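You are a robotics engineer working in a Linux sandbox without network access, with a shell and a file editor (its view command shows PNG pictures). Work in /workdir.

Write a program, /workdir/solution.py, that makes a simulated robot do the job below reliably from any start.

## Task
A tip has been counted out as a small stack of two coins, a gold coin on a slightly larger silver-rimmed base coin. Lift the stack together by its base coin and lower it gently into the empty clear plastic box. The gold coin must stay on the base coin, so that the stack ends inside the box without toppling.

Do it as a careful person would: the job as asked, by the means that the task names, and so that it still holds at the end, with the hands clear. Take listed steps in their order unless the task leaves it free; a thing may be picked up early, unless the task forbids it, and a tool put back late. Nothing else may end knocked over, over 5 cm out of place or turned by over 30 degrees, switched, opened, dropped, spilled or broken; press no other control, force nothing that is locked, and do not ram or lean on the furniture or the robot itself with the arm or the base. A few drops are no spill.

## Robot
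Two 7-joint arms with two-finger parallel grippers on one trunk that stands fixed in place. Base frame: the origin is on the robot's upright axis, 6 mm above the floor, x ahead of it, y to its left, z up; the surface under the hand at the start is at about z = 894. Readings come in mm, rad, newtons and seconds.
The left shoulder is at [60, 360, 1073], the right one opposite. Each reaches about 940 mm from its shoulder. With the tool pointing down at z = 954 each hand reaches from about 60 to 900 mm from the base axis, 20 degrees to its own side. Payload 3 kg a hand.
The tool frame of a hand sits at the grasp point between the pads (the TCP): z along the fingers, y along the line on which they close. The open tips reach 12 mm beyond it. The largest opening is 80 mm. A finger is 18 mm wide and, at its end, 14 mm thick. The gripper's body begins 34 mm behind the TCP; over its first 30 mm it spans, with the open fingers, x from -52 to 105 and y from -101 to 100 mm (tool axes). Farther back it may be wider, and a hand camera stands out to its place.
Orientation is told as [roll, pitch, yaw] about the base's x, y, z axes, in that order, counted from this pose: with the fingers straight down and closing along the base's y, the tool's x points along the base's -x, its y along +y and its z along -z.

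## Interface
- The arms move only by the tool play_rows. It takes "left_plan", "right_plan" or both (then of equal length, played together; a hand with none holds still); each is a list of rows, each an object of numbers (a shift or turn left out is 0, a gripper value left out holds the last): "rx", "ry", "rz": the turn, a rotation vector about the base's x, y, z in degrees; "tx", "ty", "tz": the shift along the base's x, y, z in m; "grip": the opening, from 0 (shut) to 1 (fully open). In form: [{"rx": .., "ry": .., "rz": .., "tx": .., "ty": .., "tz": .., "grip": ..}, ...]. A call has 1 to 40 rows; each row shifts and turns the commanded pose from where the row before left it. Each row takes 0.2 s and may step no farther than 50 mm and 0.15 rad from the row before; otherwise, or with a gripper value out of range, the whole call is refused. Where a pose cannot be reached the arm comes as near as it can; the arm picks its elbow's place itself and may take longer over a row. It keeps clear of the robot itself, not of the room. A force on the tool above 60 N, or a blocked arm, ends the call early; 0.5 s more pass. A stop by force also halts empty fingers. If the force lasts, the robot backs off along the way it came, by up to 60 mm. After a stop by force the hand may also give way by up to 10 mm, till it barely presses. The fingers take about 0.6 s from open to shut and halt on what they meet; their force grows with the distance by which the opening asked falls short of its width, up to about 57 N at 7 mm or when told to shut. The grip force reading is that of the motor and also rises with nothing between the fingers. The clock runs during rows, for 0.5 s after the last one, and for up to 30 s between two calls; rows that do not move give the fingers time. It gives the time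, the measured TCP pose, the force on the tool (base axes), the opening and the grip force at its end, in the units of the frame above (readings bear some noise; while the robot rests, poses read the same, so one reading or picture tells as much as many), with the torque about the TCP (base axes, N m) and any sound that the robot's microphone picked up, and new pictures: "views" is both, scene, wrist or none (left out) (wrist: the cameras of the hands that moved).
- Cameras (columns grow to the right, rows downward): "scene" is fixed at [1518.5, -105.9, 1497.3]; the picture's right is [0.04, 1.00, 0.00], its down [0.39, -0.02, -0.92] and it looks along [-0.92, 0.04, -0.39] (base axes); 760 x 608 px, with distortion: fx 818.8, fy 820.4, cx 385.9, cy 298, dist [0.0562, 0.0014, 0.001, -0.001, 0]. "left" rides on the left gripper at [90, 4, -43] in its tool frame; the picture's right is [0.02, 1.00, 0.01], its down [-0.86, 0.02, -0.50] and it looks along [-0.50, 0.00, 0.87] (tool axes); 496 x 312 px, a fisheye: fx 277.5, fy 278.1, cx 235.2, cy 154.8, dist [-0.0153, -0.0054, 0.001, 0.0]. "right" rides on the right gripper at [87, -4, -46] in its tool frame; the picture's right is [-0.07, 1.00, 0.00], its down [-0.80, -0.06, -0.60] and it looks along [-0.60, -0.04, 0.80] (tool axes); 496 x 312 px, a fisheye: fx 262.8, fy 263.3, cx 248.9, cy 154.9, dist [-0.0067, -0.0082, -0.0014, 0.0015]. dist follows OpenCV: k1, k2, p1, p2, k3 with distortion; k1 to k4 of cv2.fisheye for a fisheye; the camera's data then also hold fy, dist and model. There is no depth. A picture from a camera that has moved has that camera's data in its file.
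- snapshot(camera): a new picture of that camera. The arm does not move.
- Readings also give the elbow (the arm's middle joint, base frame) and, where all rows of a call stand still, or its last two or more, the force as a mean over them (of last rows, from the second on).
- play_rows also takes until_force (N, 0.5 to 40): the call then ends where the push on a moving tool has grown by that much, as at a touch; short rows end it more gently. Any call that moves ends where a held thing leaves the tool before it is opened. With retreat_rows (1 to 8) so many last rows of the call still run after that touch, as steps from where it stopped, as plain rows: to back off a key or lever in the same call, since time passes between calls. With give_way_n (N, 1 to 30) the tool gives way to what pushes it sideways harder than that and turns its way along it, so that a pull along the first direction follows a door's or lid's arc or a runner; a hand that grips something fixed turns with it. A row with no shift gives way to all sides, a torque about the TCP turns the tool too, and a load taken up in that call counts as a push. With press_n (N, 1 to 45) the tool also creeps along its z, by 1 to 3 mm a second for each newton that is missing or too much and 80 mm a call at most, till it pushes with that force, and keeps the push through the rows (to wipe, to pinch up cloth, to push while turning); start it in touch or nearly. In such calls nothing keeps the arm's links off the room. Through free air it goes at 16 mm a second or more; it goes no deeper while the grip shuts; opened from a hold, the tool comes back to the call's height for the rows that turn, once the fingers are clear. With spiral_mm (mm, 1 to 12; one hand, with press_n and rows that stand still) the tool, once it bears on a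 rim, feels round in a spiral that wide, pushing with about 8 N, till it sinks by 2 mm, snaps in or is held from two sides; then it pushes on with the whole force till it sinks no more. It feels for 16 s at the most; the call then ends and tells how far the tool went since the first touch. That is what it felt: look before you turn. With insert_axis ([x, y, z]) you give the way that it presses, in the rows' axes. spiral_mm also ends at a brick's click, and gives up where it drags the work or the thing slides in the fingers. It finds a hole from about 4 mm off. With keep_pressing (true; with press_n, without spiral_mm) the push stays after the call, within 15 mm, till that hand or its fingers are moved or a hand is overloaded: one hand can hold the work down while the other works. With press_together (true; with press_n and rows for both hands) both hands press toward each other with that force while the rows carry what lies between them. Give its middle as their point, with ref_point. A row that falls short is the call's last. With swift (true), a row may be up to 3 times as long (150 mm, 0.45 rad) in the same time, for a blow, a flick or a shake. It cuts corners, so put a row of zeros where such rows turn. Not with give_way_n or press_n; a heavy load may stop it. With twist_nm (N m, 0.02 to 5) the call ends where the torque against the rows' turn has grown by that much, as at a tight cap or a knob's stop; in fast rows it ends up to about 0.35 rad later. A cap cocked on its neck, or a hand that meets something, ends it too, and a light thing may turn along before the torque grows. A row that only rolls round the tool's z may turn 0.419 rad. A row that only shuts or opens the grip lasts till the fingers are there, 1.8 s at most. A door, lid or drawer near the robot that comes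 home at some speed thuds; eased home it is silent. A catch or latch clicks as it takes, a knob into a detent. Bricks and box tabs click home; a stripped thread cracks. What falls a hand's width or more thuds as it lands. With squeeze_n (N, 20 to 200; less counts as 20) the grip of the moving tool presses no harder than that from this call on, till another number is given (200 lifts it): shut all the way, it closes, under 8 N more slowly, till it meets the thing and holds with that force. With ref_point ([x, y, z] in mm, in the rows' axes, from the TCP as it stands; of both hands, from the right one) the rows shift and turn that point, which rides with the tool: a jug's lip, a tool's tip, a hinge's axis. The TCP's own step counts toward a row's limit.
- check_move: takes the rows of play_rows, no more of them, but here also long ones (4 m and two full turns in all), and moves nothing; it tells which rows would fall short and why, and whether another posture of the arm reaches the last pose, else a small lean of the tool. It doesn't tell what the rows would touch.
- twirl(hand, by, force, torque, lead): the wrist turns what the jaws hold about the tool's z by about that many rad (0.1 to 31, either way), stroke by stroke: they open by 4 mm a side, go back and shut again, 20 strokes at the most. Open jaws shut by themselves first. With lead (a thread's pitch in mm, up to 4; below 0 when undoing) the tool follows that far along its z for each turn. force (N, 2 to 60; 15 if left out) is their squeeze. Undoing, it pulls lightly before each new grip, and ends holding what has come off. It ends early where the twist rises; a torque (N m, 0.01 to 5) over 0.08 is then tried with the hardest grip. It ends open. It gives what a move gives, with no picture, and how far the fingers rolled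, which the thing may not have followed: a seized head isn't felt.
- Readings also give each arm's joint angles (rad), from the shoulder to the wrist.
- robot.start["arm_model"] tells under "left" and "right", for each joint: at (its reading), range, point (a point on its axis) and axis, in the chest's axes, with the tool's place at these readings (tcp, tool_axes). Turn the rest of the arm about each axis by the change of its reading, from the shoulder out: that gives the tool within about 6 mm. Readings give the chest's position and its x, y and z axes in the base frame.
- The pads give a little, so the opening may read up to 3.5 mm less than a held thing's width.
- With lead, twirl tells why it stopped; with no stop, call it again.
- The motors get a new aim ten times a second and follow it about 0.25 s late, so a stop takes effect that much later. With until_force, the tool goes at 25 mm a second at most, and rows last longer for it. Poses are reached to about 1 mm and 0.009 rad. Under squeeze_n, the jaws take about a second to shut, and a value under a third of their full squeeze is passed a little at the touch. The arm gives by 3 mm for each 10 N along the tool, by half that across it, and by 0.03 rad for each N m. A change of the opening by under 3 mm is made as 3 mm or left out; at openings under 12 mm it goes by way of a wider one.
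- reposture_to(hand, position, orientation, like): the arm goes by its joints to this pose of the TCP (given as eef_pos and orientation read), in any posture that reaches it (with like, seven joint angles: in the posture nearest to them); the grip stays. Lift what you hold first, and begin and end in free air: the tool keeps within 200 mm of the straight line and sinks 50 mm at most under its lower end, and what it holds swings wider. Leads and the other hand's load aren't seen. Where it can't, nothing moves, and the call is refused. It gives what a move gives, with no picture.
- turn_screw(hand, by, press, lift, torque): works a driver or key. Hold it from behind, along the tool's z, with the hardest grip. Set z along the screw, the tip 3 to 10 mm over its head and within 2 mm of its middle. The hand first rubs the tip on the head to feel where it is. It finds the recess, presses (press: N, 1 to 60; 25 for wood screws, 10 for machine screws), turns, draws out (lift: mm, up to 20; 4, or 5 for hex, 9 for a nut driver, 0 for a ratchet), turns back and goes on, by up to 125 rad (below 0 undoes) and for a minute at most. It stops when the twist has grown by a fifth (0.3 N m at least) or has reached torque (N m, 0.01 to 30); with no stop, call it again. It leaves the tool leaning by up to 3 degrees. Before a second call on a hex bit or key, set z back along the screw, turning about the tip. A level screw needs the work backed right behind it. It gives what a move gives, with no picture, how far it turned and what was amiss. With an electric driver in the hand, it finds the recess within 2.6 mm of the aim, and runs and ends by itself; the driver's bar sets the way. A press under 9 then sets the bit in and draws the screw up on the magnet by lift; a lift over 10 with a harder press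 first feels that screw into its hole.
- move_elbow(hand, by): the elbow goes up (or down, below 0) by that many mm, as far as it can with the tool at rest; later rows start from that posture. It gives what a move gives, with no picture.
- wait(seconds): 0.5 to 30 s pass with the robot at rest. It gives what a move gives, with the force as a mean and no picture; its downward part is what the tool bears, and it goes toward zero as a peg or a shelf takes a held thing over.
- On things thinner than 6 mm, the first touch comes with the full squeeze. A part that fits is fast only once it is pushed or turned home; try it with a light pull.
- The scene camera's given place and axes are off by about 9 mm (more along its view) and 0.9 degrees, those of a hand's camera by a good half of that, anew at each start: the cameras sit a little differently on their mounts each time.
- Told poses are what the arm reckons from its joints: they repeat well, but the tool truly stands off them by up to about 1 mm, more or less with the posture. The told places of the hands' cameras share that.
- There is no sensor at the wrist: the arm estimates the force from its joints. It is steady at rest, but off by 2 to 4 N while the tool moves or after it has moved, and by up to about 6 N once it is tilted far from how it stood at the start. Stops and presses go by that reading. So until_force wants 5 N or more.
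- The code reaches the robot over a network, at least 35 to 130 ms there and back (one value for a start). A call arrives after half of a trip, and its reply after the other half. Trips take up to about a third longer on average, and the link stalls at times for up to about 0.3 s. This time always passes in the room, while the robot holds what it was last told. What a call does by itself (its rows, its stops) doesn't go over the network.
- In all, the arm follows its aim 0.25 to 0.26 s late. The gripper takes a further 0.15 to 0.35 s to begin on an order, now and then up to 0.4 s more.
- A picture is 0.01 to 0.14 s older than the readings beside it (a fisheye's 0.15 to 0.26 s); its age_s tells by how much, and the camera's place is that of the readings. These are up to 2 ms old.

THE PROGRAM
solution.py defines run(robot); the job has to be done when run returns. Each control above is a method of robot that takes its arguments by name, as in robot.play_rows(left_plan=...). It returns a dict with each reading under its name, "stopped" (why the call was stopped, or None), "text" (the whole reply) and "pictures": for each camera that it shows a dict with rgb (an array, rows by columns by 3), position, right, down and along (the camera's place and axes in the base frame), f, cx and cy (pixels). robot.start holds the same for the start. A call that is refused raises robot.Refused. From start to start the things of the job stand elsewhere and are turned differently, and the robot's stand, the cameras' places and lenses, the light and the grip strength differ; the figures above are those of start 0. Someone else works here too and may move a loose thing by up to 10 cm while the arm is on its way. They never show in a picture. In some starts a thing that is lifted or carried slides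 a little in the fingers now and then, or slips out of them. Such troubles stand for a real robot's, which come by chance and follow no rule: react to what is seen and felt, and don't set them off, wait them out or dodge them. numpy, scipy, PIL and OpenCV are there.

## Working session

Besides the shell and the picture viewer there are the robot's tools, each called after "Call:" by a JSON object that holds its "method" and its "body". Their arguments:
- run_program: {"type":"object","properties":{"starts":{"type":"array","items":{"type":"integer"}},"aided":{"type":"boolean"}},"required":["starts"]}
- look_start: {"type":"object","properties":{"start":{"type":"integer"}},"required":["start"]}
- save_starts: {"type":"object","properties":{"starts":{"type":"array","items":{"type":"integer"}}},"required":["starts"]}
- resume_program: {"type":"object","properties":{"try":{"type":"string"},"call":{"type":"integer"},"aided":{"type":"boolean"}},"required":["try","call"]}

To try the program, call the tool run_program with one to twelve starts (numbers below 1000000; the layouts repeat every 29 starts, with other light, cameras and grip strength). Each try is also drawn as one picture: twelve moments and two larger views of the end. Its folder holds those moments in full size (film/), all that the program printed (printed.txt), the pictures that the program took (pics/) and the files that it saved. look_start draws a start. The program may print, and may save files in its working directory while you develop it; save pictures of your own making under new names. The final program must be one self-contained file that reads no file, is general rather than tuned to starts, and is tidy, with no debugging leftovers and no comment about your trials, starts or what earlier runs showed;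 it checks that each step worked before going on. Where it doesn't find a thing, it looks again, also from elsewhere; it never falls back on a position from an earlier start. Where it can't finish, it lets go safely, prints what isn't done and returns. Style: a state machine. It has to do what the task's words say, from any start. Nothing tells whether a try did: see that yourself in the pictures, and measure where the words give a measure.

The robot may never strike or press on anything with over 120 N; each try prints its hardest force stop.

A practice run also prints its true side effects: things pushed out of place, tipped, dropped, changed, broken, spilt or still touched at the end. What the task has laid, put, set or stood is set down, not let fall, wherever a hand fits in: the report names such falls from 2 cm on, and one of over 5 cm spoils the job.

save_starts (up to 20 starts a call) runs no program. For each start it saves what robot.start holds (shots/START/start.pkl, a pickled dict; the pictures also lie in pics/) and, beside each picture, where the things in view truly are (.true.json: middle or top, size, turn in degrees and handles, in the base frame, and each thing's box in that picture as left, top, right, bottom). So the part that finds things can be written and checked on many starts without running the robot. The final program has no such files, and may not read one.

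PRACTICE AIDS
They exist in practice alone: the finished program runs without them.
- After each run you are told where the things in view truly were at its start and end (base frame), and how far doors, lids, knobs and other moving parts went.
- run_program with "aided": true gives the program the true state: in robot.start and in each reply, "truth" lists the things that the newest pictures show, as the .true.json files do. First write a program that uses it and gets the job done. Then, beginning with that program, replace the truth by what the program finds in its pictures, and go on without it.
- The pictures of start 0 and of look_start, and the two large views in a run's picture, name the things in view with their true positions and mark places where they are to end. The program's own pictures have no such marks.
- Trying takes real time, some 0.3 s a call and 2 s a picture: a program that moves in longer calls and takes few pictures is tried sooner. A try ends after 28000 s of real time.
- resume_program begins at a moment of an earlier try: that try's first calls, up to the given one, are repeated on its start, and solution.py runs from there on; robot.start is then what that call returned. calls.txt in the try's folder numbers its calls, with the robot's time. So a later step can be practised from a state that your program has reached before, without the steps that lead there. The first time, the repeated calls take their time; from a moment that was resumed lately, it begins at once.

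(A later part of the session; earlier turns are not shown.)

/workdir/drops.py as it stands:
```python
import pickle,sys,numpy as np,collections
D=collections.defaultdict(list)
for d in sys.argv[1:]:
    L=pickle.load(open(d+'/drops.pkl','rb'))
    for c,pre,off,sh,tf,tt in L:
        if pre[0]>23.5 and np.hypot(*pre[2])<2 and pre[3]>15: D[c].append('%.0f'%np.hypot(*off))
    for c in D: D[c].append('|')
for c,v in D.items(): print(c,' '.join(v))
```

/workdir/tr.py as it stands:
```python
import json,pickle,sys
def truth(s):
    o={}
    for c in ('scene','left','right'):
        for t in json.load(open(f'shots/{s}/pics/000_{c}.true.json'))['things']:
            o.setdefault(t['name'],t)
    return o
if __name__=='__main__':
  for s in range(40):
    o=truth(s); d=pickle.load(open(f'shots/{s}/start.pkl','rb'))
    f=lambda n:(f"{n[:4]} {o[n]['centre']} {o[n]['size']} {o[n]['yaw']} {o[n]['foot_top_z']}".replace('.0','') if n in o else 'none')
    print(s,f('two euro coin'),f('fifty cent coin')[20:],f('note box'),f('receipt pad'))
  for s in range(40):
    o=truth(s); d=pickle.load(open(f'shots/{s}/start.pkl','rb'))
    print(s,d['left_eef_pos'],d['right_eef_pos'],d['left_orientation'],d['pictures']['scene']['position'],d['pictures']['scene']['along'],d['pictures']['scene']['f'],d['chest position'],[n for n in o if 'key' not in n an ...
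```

Call:
{"method": "run_program", "body": {"starts": [14,17,25], "aided": true}}

```text
start 14: the program ran to its end; ended at 1153 s after 665 calls; force stops 0; side effects: tub coin was pushed out of place; picture: runs/008_start14/film.png
truly, at the start (base frame, mm): two euro coin middle [692.0, 72.0, 913.0], turned -93.0 degrees; note box middle [653.0, -225.0, 950.0], turned 142.0 degrees; fifty cent coin middle [692.0, 72.0, 916.0], turned -93.0 degrees; receipt pad middle [692.0, 72.0, 909.0], turned -93.0 degrees; player card middle [789.0, -80.0, 954.0], turned -93.0 degrees; player card middle [825.0, -82.0, 954.0], turned -93.0 degrees; ok key middle [853.0, 38.0, 940.0], slid to -0.0 (shut 0.0, open 2.0); pay out key middle [855.0, 90.0, 940.0], slid to -0.0 (shut 0.0, open 2.0)
truly, at the end (base frame, mm): 
truly, parts that move: ok key slides from 0 (shut) to 2 (open) mm: -0 at the start, -0 to -0 on the way, -0 at the end; pay out key slides from 0 (shut) to 2 (open) mm: -0 at the start, -0 to -0 on the way, -0 at the end; plus five key slides from 0 (shut) to 2 (open) mm: -0 at the start, -0 to -0 on the way, -0 at the end; plus ten key slides from 0 (shut) to 2 (open) mm: -0 at the start, -0 to -0 on the way, -0 at the end; zero key slides from 0 (shut) to 2 (open) mm: -0 at the start, -0 to -0 on the way, -0 at the end; comma key slides from 0 (shut) to 2 (open) mm: -0 at the start, -0 to -0 on the way, -0 at the end; one key slides from 0 (shut) to 2 (open) mm: -0 at the start, -0 to -0 on the way, -0 at the end; equals key slides from 0 (shut) to 2 (open) mm: -0 at the start, -0 to -0 on the way, -0 at the end

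start 17: the program ran to its end; ended at 962 s after 612 calls; force stops 0; side effects: tub coin was pushed out of place; picture: runs/008_start17/film.png
truly, at the start (base frame, mm): two euro coin middle [658.0, 150.0, 904.0], turned -85.0 degrees; note box middle [565.0, -155.0, 940.0], turned -83.0 degrees; fifty cent coin middle [658.0, 150.0, 906.0], turned -85.0 degrees; receipt pad middle [658.0, 150.0, 899.0], turned -85.0 degrees; plus key middle [796.0, -170.0, 916.0], slid to -0.0 (shut 0.0, open 2.0)
truly, at the end (base frame, mm): 
truly, parts that move: plus key slides from 0 (shut) to 2 (open) mm: -0 at the start, -0 to -0 on the way, -0 at the end; pay out key slides from 0 (shut) to 2 (open) mm: -0 at the start, -0 to -0 on the way, -0 at the end; ok key slides from 0 (shut) to 2 (open) mm: -0 at the start, -0 to -0 on the way, -0 at the end; plus five key slides from 0 (shut) to 2 (open) mm: -0 at the start, -0 to -0 on the way, -0 at the end; plus ten key slides from 0 (shut) to 2 (open) mm: -0 at the start, -0 to -0 on the way, -0 at the end; zero key slides from 0 (shut) to 2 (open) mm: -0 at the start, -0 to -0 on the way, -0 at the end; one key slides from 0 (shut) to 2 (open) mm: -0 at the start, -0 to -0 on the way, -0 at the end; comma key slides from 0 (shut) to 2 (open) mm: -0 at the start, -0 to -0 on the way, -0 at the end

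start 25: the program ran to its end; ended at 1143 s after 734 calls; force stops 0; side effects: tub coin was pushed out of place; picture: runs/008_start25/film.png
truly, at the start (base frame, mm): two euro coin middle [668.0, 30.0, 905.0], turned -97.0 degrees; note box middle [672.0, -259.0, 942.0], turned 6.0 degrees; plus key middle [762.0, -315.0, 918.0], slid to -0.0 (shut 0.0, open 2.0); equals key middle [765.0, -287.0, 918.0], slid to -0.0 (shut 0.0, open 2.0); ten euro banknote middle [786.0, -385.0, 903.0], its own corners [[720.0, -413.0, 903.0], [846.0, -424.0, 903.0], [852.0, -357.0, 903.0], [726.0, -346.0, 903.0]], 100% lying open; minus key middle [788.0, -318.0, 918.0], slid to -0.0 (shut 0.0, open 2.0); fifty cent coin middle [668.0, 30.0, 908.0], turned -97.0 degrees; comma key middle [769.0, -259.0, 918.0], slid to -0.0 (shut 0.0, open 2.0); receipt pad middle [668.0, 30.0, 901.0], turned -97.0 degrees; three key middle [791.0, -290.0, 918.0], slid to -0.0 (shut 0.0, open 2.0); times key middle [814.0, -321.0, 918.0], slid to -0.0 (shut 0.0, open 2.0); zero key middle [772.0, -231.0, 918.0], slid to -0.0 (shut 0.0, open 2.0); two key middle [794.0, -262.0, 918.0], slid to -0.0 (shut 0.0, open 2.0); six key middle [817.0, -293.0, 918.0], slid to -0.0 (shut 0.0, open 2.0); one key middle [798.0, -234.0, 918.0], slid to -0.0 (shut 0.0, open 2.0); clear key middle [840.0, -324.0, 918.0], slid to -0.0 (shut 0.0, open 2.0)
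truly, at the end (base frame, mm): two euro coin middle [619.0, -101.0, 899.0], turned 150.0 degrees; note box middle [672.0, -259.0, 942.0], turned 6.0 degrees; fifty cent coin middle [619.0, -101.0, 902.0], turned -92.0 degrees; receipt pad middle [669.0, 29.0, 901.0], turned -96.0 degrees; zero key middle [772.0, -231.0, 918.0], slid to -0.0 (shut 0.0, open 2.0); player card middle [830.0, -118.0, 946.0], turned -97.0 degrees; comma key middle [769.0, -259.0, 918.0], slid to -0.0 (shut 0.0, open 2.0); one key middle [798.0, -234.0, 918.0], slid to -0.0 (shut 0.0, open 2.0); ok key middle [826.0, -14.0, 932.0], slid to -0.0 (shut 0.0, open 2.0); equals key middle [765.0, -287.0, 918.0], slid to -0.0 (shut 0.0, open 2.0); two key middle [794.0, -262.0, 918.0], slid to -0.0 (shut 0.0, open 2.0); four key middle [823.0, -237.0, 918.0], slid to -0.0 (shut 0.0, open 2.0); player card middle [866.0, -122.0, 946.0], turned -97.0 degrees; pay out key middle [832.0, 38.0, 932.0], slid to -0.0 (shut 0.0, open 2.0); three key middle [791.0, -290.0, 918.0], slid to -0.0 (shut 0.0, open 2.0); plus key middle [762.0, -315.0, 918.0], slid to -0.0 (shut 0.0, open 2.0)
truly, parts that move: plus key slides from 0 (shut) to 2 (open) mm: -0 at the start, -0 to -0 on the way, -0 at the end; equals key slides from 0 (shut) to 2 (open) mm: -0 at the start, -0 to -0 on the way, -0 at the end; minus key slides from 0 (shut) to 2 (open) mm: -0 at the start, -0 to -0 on the way, -0 at the end; comma key slides from 0 (shut) to 2 (open) mm: -0 at the start, -0 to -0 on the way, -0 at the end; three key slides from 0 (shut) to 2 (open) mm: -0 at the start, -0 to -0 on the way, -0 at the end; times key slides from 0 (shut) to 2 (open) mm: -0 at the start, -0 to -0 on the way, -0 at the end; zero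 key slides from 0 (shut) to 2 (open) mm: -0 at the start, -0 to -0 on the way, -0 at the end; two key slides from 0 (shut) to 2 (open) mm: -0 at the start, -0 to -0 on the way, -0 at the end
```

```bash
cd /workdir; python drops.py runs/008_start*
```

```text
(38, 0, 'y') 2 1 1 1 21 0 2 22 1 28 11 | 12 0 0 15 0 | 0 13 0 0 1 14 0 0 4 3 6 0 0 11 5 10 1 4 0 0 1 1 0 0 |
(38, 5, 'y') 1 20 3 21 | 9 6 | 37 37 8 7 33 8 40 |
(38, 5, 'x') 22 20 27 0 | 23 0 | 36 9 3 19 3 0 34 39 |
(20, 0, 'y') 0 1 25 | 0 | 0 0 3 4 0 4 4 0 |
```

```bash
cd /workdir; mkdir -p src; cat > src/a_head.py <<'E'
"""Lift a stack of two coins by its base coin and lower it into the clear box.

Lengths are in mm and angles in rad, in the robot's base frame.
"""
from dataclasses import dataclass, replace
from functools import cached_property

import cv2
import numpy as np
from scipy import ndimage
from scipy.optimize import least_squares
from scipy.spatial.transform import Rotation

# The things of the job.
COUNTER_Z = 900.0           # first guess only; measured by sight and by touch
GOLD_RADIUS, GOLD_THICK = 12.1, 2.4
BASE_RADIUS, BASE_THICK = 12.9, 2.2
CORE_RADIUS = 9.2           # the yellow middle of the base coin
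PAD_THICK = 6.0
BOX_HALF, BOX_HEIGHT, BOX_FLOOR = 45.0, 88.0, 3.0
SLOT_HALF, SILL_HEIGHT = 20.0, 12.0
E
cat > src/b_view.py <<'E'


# ------------------------------------------------------------------ geometry

def heading(angle):
    return np.stack([np.cos(angle), np.sin(angle)], -1)


def at_height(xy, z):
    xy = np.asarray(xy, float)
    return np.concatenate([xy, np.broadcast_to(z, xy.shape[:-1])[..., None]], -1)


def turned(xy, angle):
    c, s = np.cos(angle), np.sin(angle)
    xy = np.asarray(xy, float)
    return np.stack([c * xy[..., 0] - s * xy[..., 1], s * xy[..., 0] + c * xy[..., 1]], -1)


def wrapped(angle, period):
    return (angle + period / 2) % period - period / 2


def length(vectors):
    return np.linalg.norm(vectors, axis=-1)


def lattice(*axes):
    return np.stack(np.meshgrid(*axes, indexing="ij"), -1)


def square_grid(centre, half, step):
    offsets = np.arange(-half, half + step / 2, step)
    return lattice(centre[0] + offsets, centre[1] + offsets)


def peaks(score, spacing, count):
    """Indices of the highest local maxima of a map."""
    cells = np.argwhere((score == ndimage.maximum_filter(score, spacing)) & (score > 0))
    return [tuple(cell) for cell in cells[np.argsort(-score[tuple(cells.T)])[:count]]]


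def blurred(image, sigma):
    return cv2.GaussianBlur(image, (0, 0), sigma)


# ------------------------------------------------------------------- cameras

class View:
    """A picture and its camera. `mount` corrects the camera's told place and axes."""

    def __init__(self, picture, mount=None):
        self.picture = picture
        self.mount = np.zeros(6) if mount is None else mount
        self.rgb = np.asarray(picture["rgb"], np.float32)

    def pose(self, mount=None):
        mount = self.mount if mount is None else mount
        axes = np.array([self.picture[key] for key in ("right", "down", "along")], float)
        origin = np.asarray(self.picture["position"], float) + mount[:3] @ axes
        return origin, Rotation.from_rotvec(mount[3:]).as_matrix() @ axes

    def project(self, points, mount=None):
        p = self.picture
        origin, axes = self.pose(mount)
        x, y, z = np.moveaxis((points - origin) @ axes.T, -1, 0)
        k = np.r_[p.get("dist", []), np.zeros(5)]
        if p.get("model") == "fisheye":
            r = np.hypot(x, y) + 1e-9
            angle = np.minimum(np.arctan2(r, z), 1.6)
            a2 = angle * angle
            gain = angle * (1 + a2 * (k[0] + a2 * (k[1] + a2 * (k[2] + a2 * k[3])))) / r
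            u, v = x * gain, y * gain
        else:
            x, y = (np.clip(w / np.maximum(z, 1.0), -2, 2) for w in (x, y))
            r2 = x * x + y * y
            gain = 1 + r2 * (k[0] + r2 * (k[1] + r2 * k[4]))
            u = x * gain + 2 * k[2] * x * y + k[3] * (r2 + 2 * x * x)
            v = y * gain + 2 * k[3] * x * y + k[2] * (r2 + 2 * y * y)
        return np.stack([p["cx"] + p["f"] * u, p["cy"] + p.get("fy", p["f"]) * v], -1)

    def shows(self, pixels, margin=3):
        size = np.array(self.rgb.shape[1::-1])
        return np.all((pixels > margin) & (pixels < size - 1 - margin), -1)

    @staticmethod
    def sample(image, pixels):
        """The image at a two-dimensional array of pixel places."""
        return cv2.remap(image, pixels.astype(np.float32), None, cv2.INTER_LINEAR,
                         borderMode=cv2.BORDER_REPLICATE)

    @cached_property
    def tones(self):
        """Brightness, yellowness and redness, on a log scale so that shadows only add."""
        r, g, b = np.moveaxis(np.log(self.rgb + 12), -1, 0)
        return np.stack([(r + g + b) / 3, (r + g) / 2 - b, r - g], -1)

    @cached_property
    def curvatures(self):
        """Second derivatives of the brightness at two scales, relative to the clutter nearby."""
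        maps = []
        for sigma in (0.8, 1.8):
            smooth = blurred(self.tones[..., 0], sigma)
            h = np.stack([cv2.Sobel(smooth, -1, 2 - n, n) for n in range(3)], -1)
            power = (h * h) @ np.float32([1, 2, 1])
            level = np.sqrt(blurred(power, 3 * sigma) + 3 * np.percentile(power, 40) + 1e-5)
            maps.append(h / level[..., None])
        return maps

    def line_strength(self, pixels, directions):
        """How much the picture looks like a thin line along the given pixel directions."""
        tx, ty = np.moveaxis(directions / (length(directions)[..., None] + 1e-9), -1, 0)
        strength = 0
        for curvature in self.curvatures:
            xx, xy, yy = np.moveaxis(self.sample(curvature, pixels), -1, 0)
            along = xx * tx * tx + 2 * xy * tx * ty + yy * ty * ty
            strength = strength + np.abs(xx + yy - along) - 2 * np.abs(along)
        return np.clip(strength / 2, -0.3, 1.0) * self.shows(pixels)
E
cat > src/c_box.py <<'E'


# ------------------------------------------------------- finding the clear box

@dataclass
class Box:
    xy: np.ndarray
    yaw: float              # the way that the slotted wall faces
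    foot: float
    score: float = 0.0

    @property
    def rim(self):
        return self.foot + BOX_HEIGHT

    def distance(self, xy):
        """Distance from the outside of the walls, negative within them."""
        beyond = np.abs(turned(xy - self.xy, -self.yaw)) - (BOX_HALF + 1)
        return length(np.maximum(beyond, 0)) + np.minimum(beyond.max(-1), 0)


def box_wireframe():
    """Points on the cut edges of the clear walls, their directions, and their edge numbers."""
    a, s, top, sill = BOX_HALF, SLOT_HALF, BOX_HEIGHT, SILL_HEIGHT
    edges = [((-a, -a, top), (-a, a, top)), ((a, -a, sill), (a, a, sill))]
    for side in (-1, 1):
        y, slot = side * a, side * s
        edges += [((-a, y, top), (a, y, top)), ((a, y, top), (a, slot, top)),
                  ((a, y, sill), (a, y, top)), ((a, slot, sill), (a, slot, top))]
    points, directions, numbers = [], [], []
    for number, (first, last) in enumerate(np.array(edges)):
        span = length(last - first)
        count = int(span / (4 if first[2] == top else 9))
        points += [first + (last - first) * (n + 0.5) / count for n in range(count)]
        directions += [(last - first) / span] * count
        numbers += [number] * count
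    return np.array(points), np.array(directions), np.array(numbers)


WIRE_POINTS, WIRE_DIRECTIONS, WIRE_EDGES = box_wireframe()


def box_scores(views, poses):
    """How well the wireframe lies on lines in the views, for rows of (x, y, yaw, foot)."""
    def placed(points):
        xy = turned(points[None, :, :2], poses[:, 2:3]) + poses[:, None, :2]
        return at_height(xy, points[:, 2] + poses[:, 3:4])

    points, ahead = placed(WIRE_POINTS), placed(WIRE_POINTS + WIRE_DIRECTIONS)
    total = 0
    for view in views:
        pixels = view.project(points)
        total = total + view.line_strength(pixels, view.project(ahead) - pixels).mean(1)
    return total / len(views)


def refine_box(views, box, step=2.0, free_height=False):
    """Climb to the best wireframe pose near the given one."""
    pose = np.r_[box.xy, box.yaw, box.foot]
    near = np.arange(-2, 3)
    moves = lattice(near, near, near / 50, [-2, 0, 2] if free_height else [0]).reshape(-1, 4)
    sight = at_height(box.xy, box.rim) - views[0].pose()[0]
    moves[:, :2] += moves[:, 3:] * sight[:2] / min(sight[2], -50)
    while step > 0.4:
        scores = box_scores(views, pose + moves * step)
        pose = pose + moves[scores.argmax()] * step
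        step *= 0.6
    return Box(pose[:2], pose[2], pose[3], scores.max())


def rim_candidates(view, centre, half, rim, count):
    """Places and turns at which four lines at the rim's height make up the box's square."""
    step, turns = 1.5, 22
    grid = square_grid(centre, half + 66, step)
    pixels = view.project(at_height(grid, rim))
    down, across = np.gradient(pixels, axis=(0, 1))
    size = 2 * int(66 / step) + 1
    sides = []
    for angle in np.arange(2 * turns) * np.pi / (2 * turns):
        strength = view.line_strength(pixels, down * np.cos(angle) + across * np.sin(angle))
        kernel = np.zeros((size, size), np.float32)
        line = np.linspace(-BOX_HALF, BOX_HALF, 120)[:, None] * heading(angle) / step
        np.add.at(kernel, tuple(np.round(line + size // 2).astype(int).T), 1 / 120)
        lines = cv2.filter2D(strength.astype(np.float32), -1, kernel)
        lines = np.sqrt(np.maximum(cv2.dilate(lines, np.ones((3, 3))), 0))
        offset = np.round(heading(angle + np.pi / 2) * BOX_HALF / step).astype(int)
        sides.append(np.roll(lines, offset, (0, 1)) * np.roll(lines, -offset, (0, 1)))
    squares = np.array(sides[:turns]) * np.array(sides[turns:])
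    best = squares.max(0) * (np.abs(grid - centre).max(-1) <= half)
    return [(grid[cell], squares[:, cell[0], cell[1]].argmax() * np.pi / (2 * turns))
            for cell in peaks(best, 9, count)]


def find_boxes(view, centre, half, foot, free_height=False, count=5):
    """What might be the box within `half` of `centre`, the likeliest first."""
    boxes = []
    near = np.arange(-2, 3)
    moves = lattice(1.5 * near, 1.5 * near, (np.arange(4)[:, None] * np.pi / 2 + near[1:4] / 40).ravel(),
                    [0]).reshape(-1, 4)
    for xy, yaw in rim_candidates(view, centre, half, foot + BOX_HEIGHT, count):
        poses = np.r_[xy, yaw, foot] + moves
        x, y, yaw, _ = poses[box_scores([view], poses).argmax()]
        boxes.append(refine_box([view], Box(np.array([x, y]), yaw, foot), free_height=free_height))
    return sorted(boxes, key=lambda box: -box.score)
E
cat > build.sh <<'E'
cat src/*.py > sol.py
E
cat > data.py <<'E'
import pickle,glob,numpy as np
from tr import truth as T0
def frames(pat):
    for d in sorted(glob.glob(pat)):
        K={}
        for tag,side,r in pickle.load(open(d+'/log.pkl','rb')):
            for t in r.get('truth') or []: K[t['name']]=t
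            if side and side in (r.get('pictures') or {}): yield d,tag.split()[0] if tag else '',side,r,dict(K)
def shots(S):
    for s in S: yield s,pickle.load(open(f'shots/{s}/start.pkl','rb')),T0(s)
E
cat > t_box.py <<'E'
from sol import *; from data import *; import time,collections
def rep(bs,b):
    good=[x for x in bs if length(x.xy-b['centre'][:2])<22 and abs(wrapped(x.yaw-np.radians(b['yaw']),np.pi/2))<.12]
    bad=[x for x in bs if length(x.xy-b['centre'][:2])>=22]
    s='%2.0f'%(100*good[0].score) if good else '--'
    if good and abs(wrapped(good[0].yaw-np.radians(b['yaw']),2*np.pi))>.2: s+='r'
    return s+'/%2.0f'%(100*bad[0].score if bad else 0)
t=time.time();D=collections.defaultdict(list)
for s,d,K in shots(range(40)):
    for c in('left','right','scene'):
        D[c].append(rep(find_boxes(View(d['pictures'][c]),np.array([650,-20]),330,900,True),K['note box']))
print((time.time()-t)/120)
for d,tag,side,r,K in frames('runs/005*'):
    if tag in('survey','box1','box2','near','over','up'):
        b=K['note box'];D[tag].append(rep(find_boxes(View(r['pictures'][side]),np.array(b['centre'][:2]),150,b['foot_top_z'][0],True),b))
for k,v in D.items(): print(k,' '.join(v))
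E
sh build.sh; python t_box.py
```

```text
1.4907216548919677
left --/70 --/48 --/53 --/48 --/53 --/54 --/57 --/43 --/57 --/48 --/45 --/60 --/42 --/60 --/53 --/51 --/55 --/63 --/48 --/54 --/58 --/51 --/67 --/49 --/60 --/53 --/67 --/65 --/49 --/66 --/58 --/61 --/58 --/68 --/47 --/45 --/56 --/53 --/40 --/72
right --/41 --/42 --/39 --/44 --/47 --/49 --/57 --/53 --/44 --/54 --/52 --/50 --/41 --/53 --/51 --/37 --/58 --/43 --/52 --/57 --/56 --/54 --/53 --/48 --/46 --/53 --/55 --/50 --/40 --/49 --/50 --/40 --/42 --/52 --/44 --/39 --/48 --/42 --/53 --/45
scene --/46 --/65 51/59 47/61 73/51 67r/59 --/38 57/53 --/52 58/50 40r/76 --/61 --/63 --/49 --/37 50/49 --/58 --/45 --/71 61r/48 41/41 53/33 51/32 --/45 --/57 --/51 61/44 47/40 60/33 47/39 61/64 --/48 47r/41 57/43 --/47 --/67 63r/51 --/49 78/67 43/62
survey --/37 --/53 --/35 --/72 --/44 --/36 --/54 --/47 --/74 --/77 --/50 --/62
box1 --/49 --/45 --/51 --/43 --/50 69/34 --/45 62/34 --/66 --/72 --/42 --/45
box2 53r/42 53/44 --/47 61/38 --/59 68/39 --/52 62/35 --/45 --/41 41/36 --/38
near --/41 59/34 --/32 --/33 --/35 56/35 --/28 58/34 62r/34 --/41 --/33 52/23
over 48r/38 50/48 --/40 50/29 --/29 55/36 --/55 59/34 49r/34 --/39 48r/29 56/27
up 58r/33 --/43 --/41 48r/46 49/36 70/46 --/58 73/29 54/43 --/65 59r/37 66/37
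```

```bash
cd /workdir; cat > t_v.py <<'E'
from sol import *; from data import *
ims=[]
for d,tag,side,r,K in frames('runs/005*'):
    if tag=='box2':
        v=View(r['pictures'][side]); t=v.tones
        s=blurred(t,0.7)
        hp=np.stack([s[...,i]-ndimage.median_filter(s[...,i],9) for i in range(2)],-1)
        g=lambda x:np.repeat(np.clip(128+x*900,0,255)[...,None],3,-1)
        ims.append(np.hstack([v.rgb[:230,130:370],g(hp[...,0])[:230,130:370],g(hp[...,1])[:230,130:370]]))
cv2.imwrite('v/m.png',np.vstack([np.hstack(ims[i:i+2]) for i in range(0,12,2)])[...,::-1])
E
python t_v.py
```

```text
[ WARN:0@3.173] global loadsave.cpp:1063 imwrite_ Unsupported depth image for selected encoder is fallbacked to CV_8U.
```

View /workdir/v/m.png

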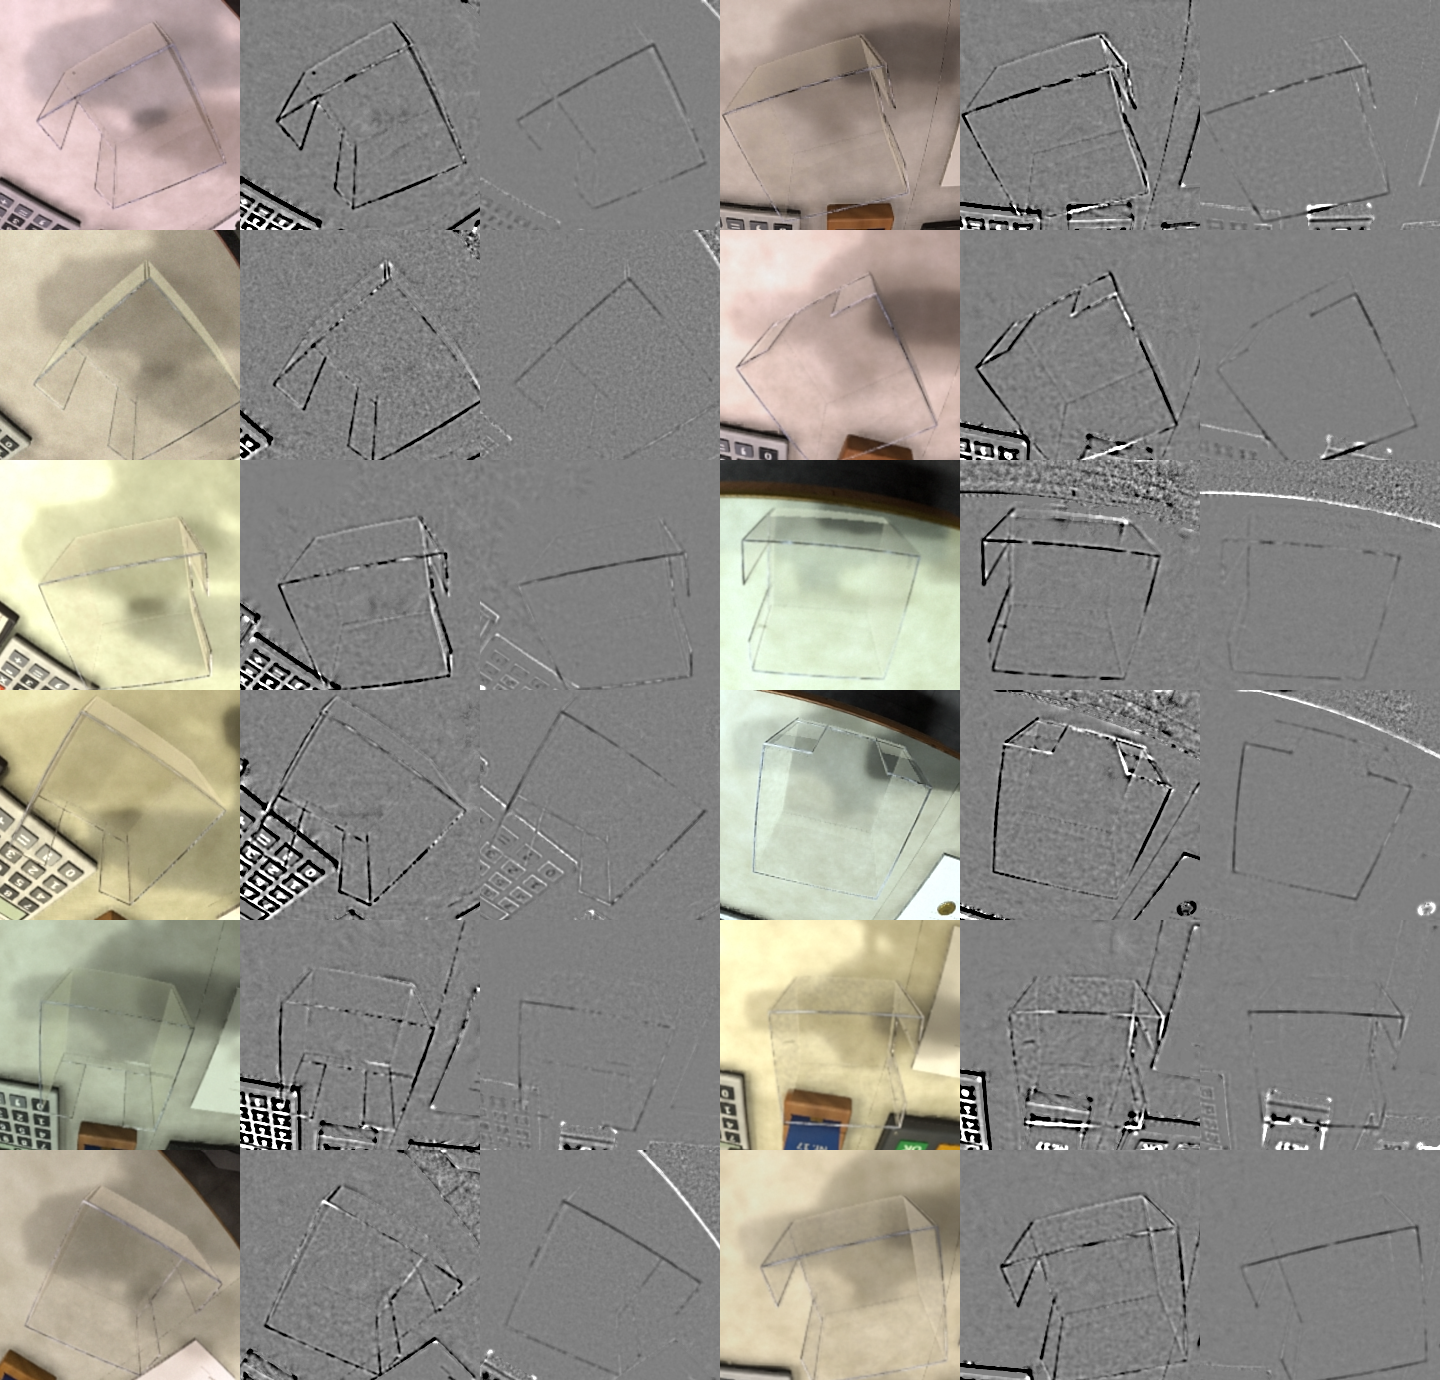

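```bash
cd /workdir; python - <<'E'
s=open('src/b_view.py').read()
i=s.index('    @cached_property\n    def curvatures')
s=s[:i]+'''    @cached_property
    def line_maps(self):
        """Thin dark or bluish lines on a plain ground: one map per direction, stacked."""
        smooth = blurred(self.rgb, 0.7)
        ground = log_tones(cv2.medianBlur(smooth.round().astype(np.uint8), 11))
        detail = log_tones(smooth) - ground
        signal = -detail[..., 0] - 2.0 * detail[..., 1]
        signal = np.maximum(signal, np.maximum(-2.5 * detail[..., 1], 0.5 * detail[..., 0]))
        lit = ground[..., 0] > np.percentile(ground[..., 0], 75) - 1.2
        noise = 1.5 * np.median(np.abs(detail[..., 0] + 2.0 * detail[..., 1])[lit])
        lines = np.clip((signal - noise) / (0.03 + 2 * noise), 0, 1) * lit
        busy = blurred(np.minimum(np.abs(detail[..., 0]), 0.15), 5)
        plain = 1 / (1 + (np.maximum(busy - noise, 0) / 0.035) ** 4)
        offsets = lattice(*[np.arange(-12, 13)] * 2)[..., ::-1]
        maps = []
        for turn in range(LINE_TURNS):
            along, across = np.moveaxis(turned(offsets, -turn * np.pi / LINE_TURNS), -1, 0)
            core, flank = (np.exp(-along ** 2 / 32 - across ** 2 / (2 * w * w)) for w in (0.8, 5))
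            kernel = core / core.sum() - 1.3 * flank / flank.sum()
            maps.append(2 * cv2.filter2D(lines, -1, kernel) * plain)
        return np.vstack(maps).astype(np.float32)

    def line_strength(self, pixels, directions):
        """How much the picture looks like a thin line along the given pixel directions."""
        angle = np.arctan2(directions[..., 1], directions[..., 0])
        stacked = pixels.copy()
        stacked[..., 1] += np.round(angle * LINE_TURNS / np.pi) % LINE_TURNS * len(self.rgb)
        return self.sample(self.line_maps, stacked) * self.shows(pixels)
'''
i=s.index('    @cached_property\n    def tones');j=s.index('    @cached_property\n    def line_maps')
s=s[:i]+'''    @cached_property
    def tones(self):
        return log_tones(self.rgb)

'''+s[j:]
s=s.replace('class View:','''LINE_TURNS = 16


def log_tones(rgb):
    """Brightness, yellowness and redness, on a log scale so that a shadow keeps the colour."""
    r, g, b = np.moveaxis(np.log(rgb.astype(np.float32) + 12), -1, 0)
    return np.stack([(r + g + b) / 3, (r + g) / 2 - b, r - g], -1)


class View:''')
open('src/b_view.py','w').write(s)
E
sh build.sh; python t_box.py
```

```text
1.266349184513092
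left --/29 --/16 14/27 61/23 42/27 --/16 37/35 --/25 --/14 19r/10 --/17 16/18 34/21 40/23 --/21 35/25 63/33 14r/18 20/19 --/21 18/16 45/26 --/36 --/20 61/33 --/ 9 20r/15 29/10 35/20 30/12 39/39 39/28 --/16 54/12 --/19 --/12 39/12 --/17 16r/13 28/15
right 57/20 37/22 18/17 28/22 61/21 25/17 62/19 17/32 35/12 54/15 36/11 48/12 19/16 53r/ 8 --/34 30/17 50/22 39/14 37/27 35/18 28/12 20/10 --/10 49/27 48r/12 24/11 41/20 35/14 44r/26 28/12 38/33 40r/27 37r/23 27/14 30/24 45/28 19r/11 17/11 41/15 37/19
scene --/17 43r/13 30/ 7 47/24 --/31 35/16 56/17 54/31 38/16 37/37 38/15 --/31 29/16 69/23 59/11 63/17 --/30 31/27 74r/40 41/23 --/14 --/36 47/18 66/17 50/14 40/12 47/10 62/34 --/19 33/17 48/30 --/17 --/17 --/19 43/11 25r/35 65/26 53/13 43/51 34/29
survey 69/25 70r/38 55/20 57/31 64/15 37/18 36r/14 --/24 57/22 49/24 52/28 60/26
box1 64/17 49r/16 63/16 57/11 --/21 64/22 29r/ 9 45r/25 60/25 23/ 9 57/28 69/34
box2 66/12 40/20 58/19 49/17 24r/ 8 58/18 42r/13 43r/15 52/22 36/16 63/31 73/10
near 20r/ 5 44/10 --/11 --/ 6 --/18 46/32 --/ 5 29r/21 20r/24 --/12 --/12 30/20
over 29/ 7 13r/ 6 --/11 --/ 2 --/ 2 29/ 6 --/10 --/13 26r/17 --/ 7 44/17 22/ 9
up 67/10 40/ 8 --/17 15r/ 4 --/ 9 56/17 28r/13 --/20 47/13 14r/13 61/26 48/11
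```

```bash
cd /workdir; cat > t_v.py <<'E'
from sol import *; from data import *
import collections
D=collections.defaultdict(list)
for d,tag,side,r,K in frames('runs/005*'):
    if tag in('survey','coin1','coin2','coin4','coin5','over','up'):
        v=View(r['pictures'][side]); c=K['fifty cent coin']['centre']
        px=v.project(at_height(square_grid(c,26,.5),c[2]))
        y=v.sample(v.tones,px)[...,1]; y=y-np.percentile(y,30)
        D[d]+=[v.sample(v.rgb,px),np.repeat(np.clip(40+y*200,0,255)[...,None],3,-1)]
cv2.imwrite('v/m.png',np.vstack([np.hstack(v) for v in D.values()])[...,::-1].astype(np.uint8))
E
python t_v.py
```

```text
(no output)
```

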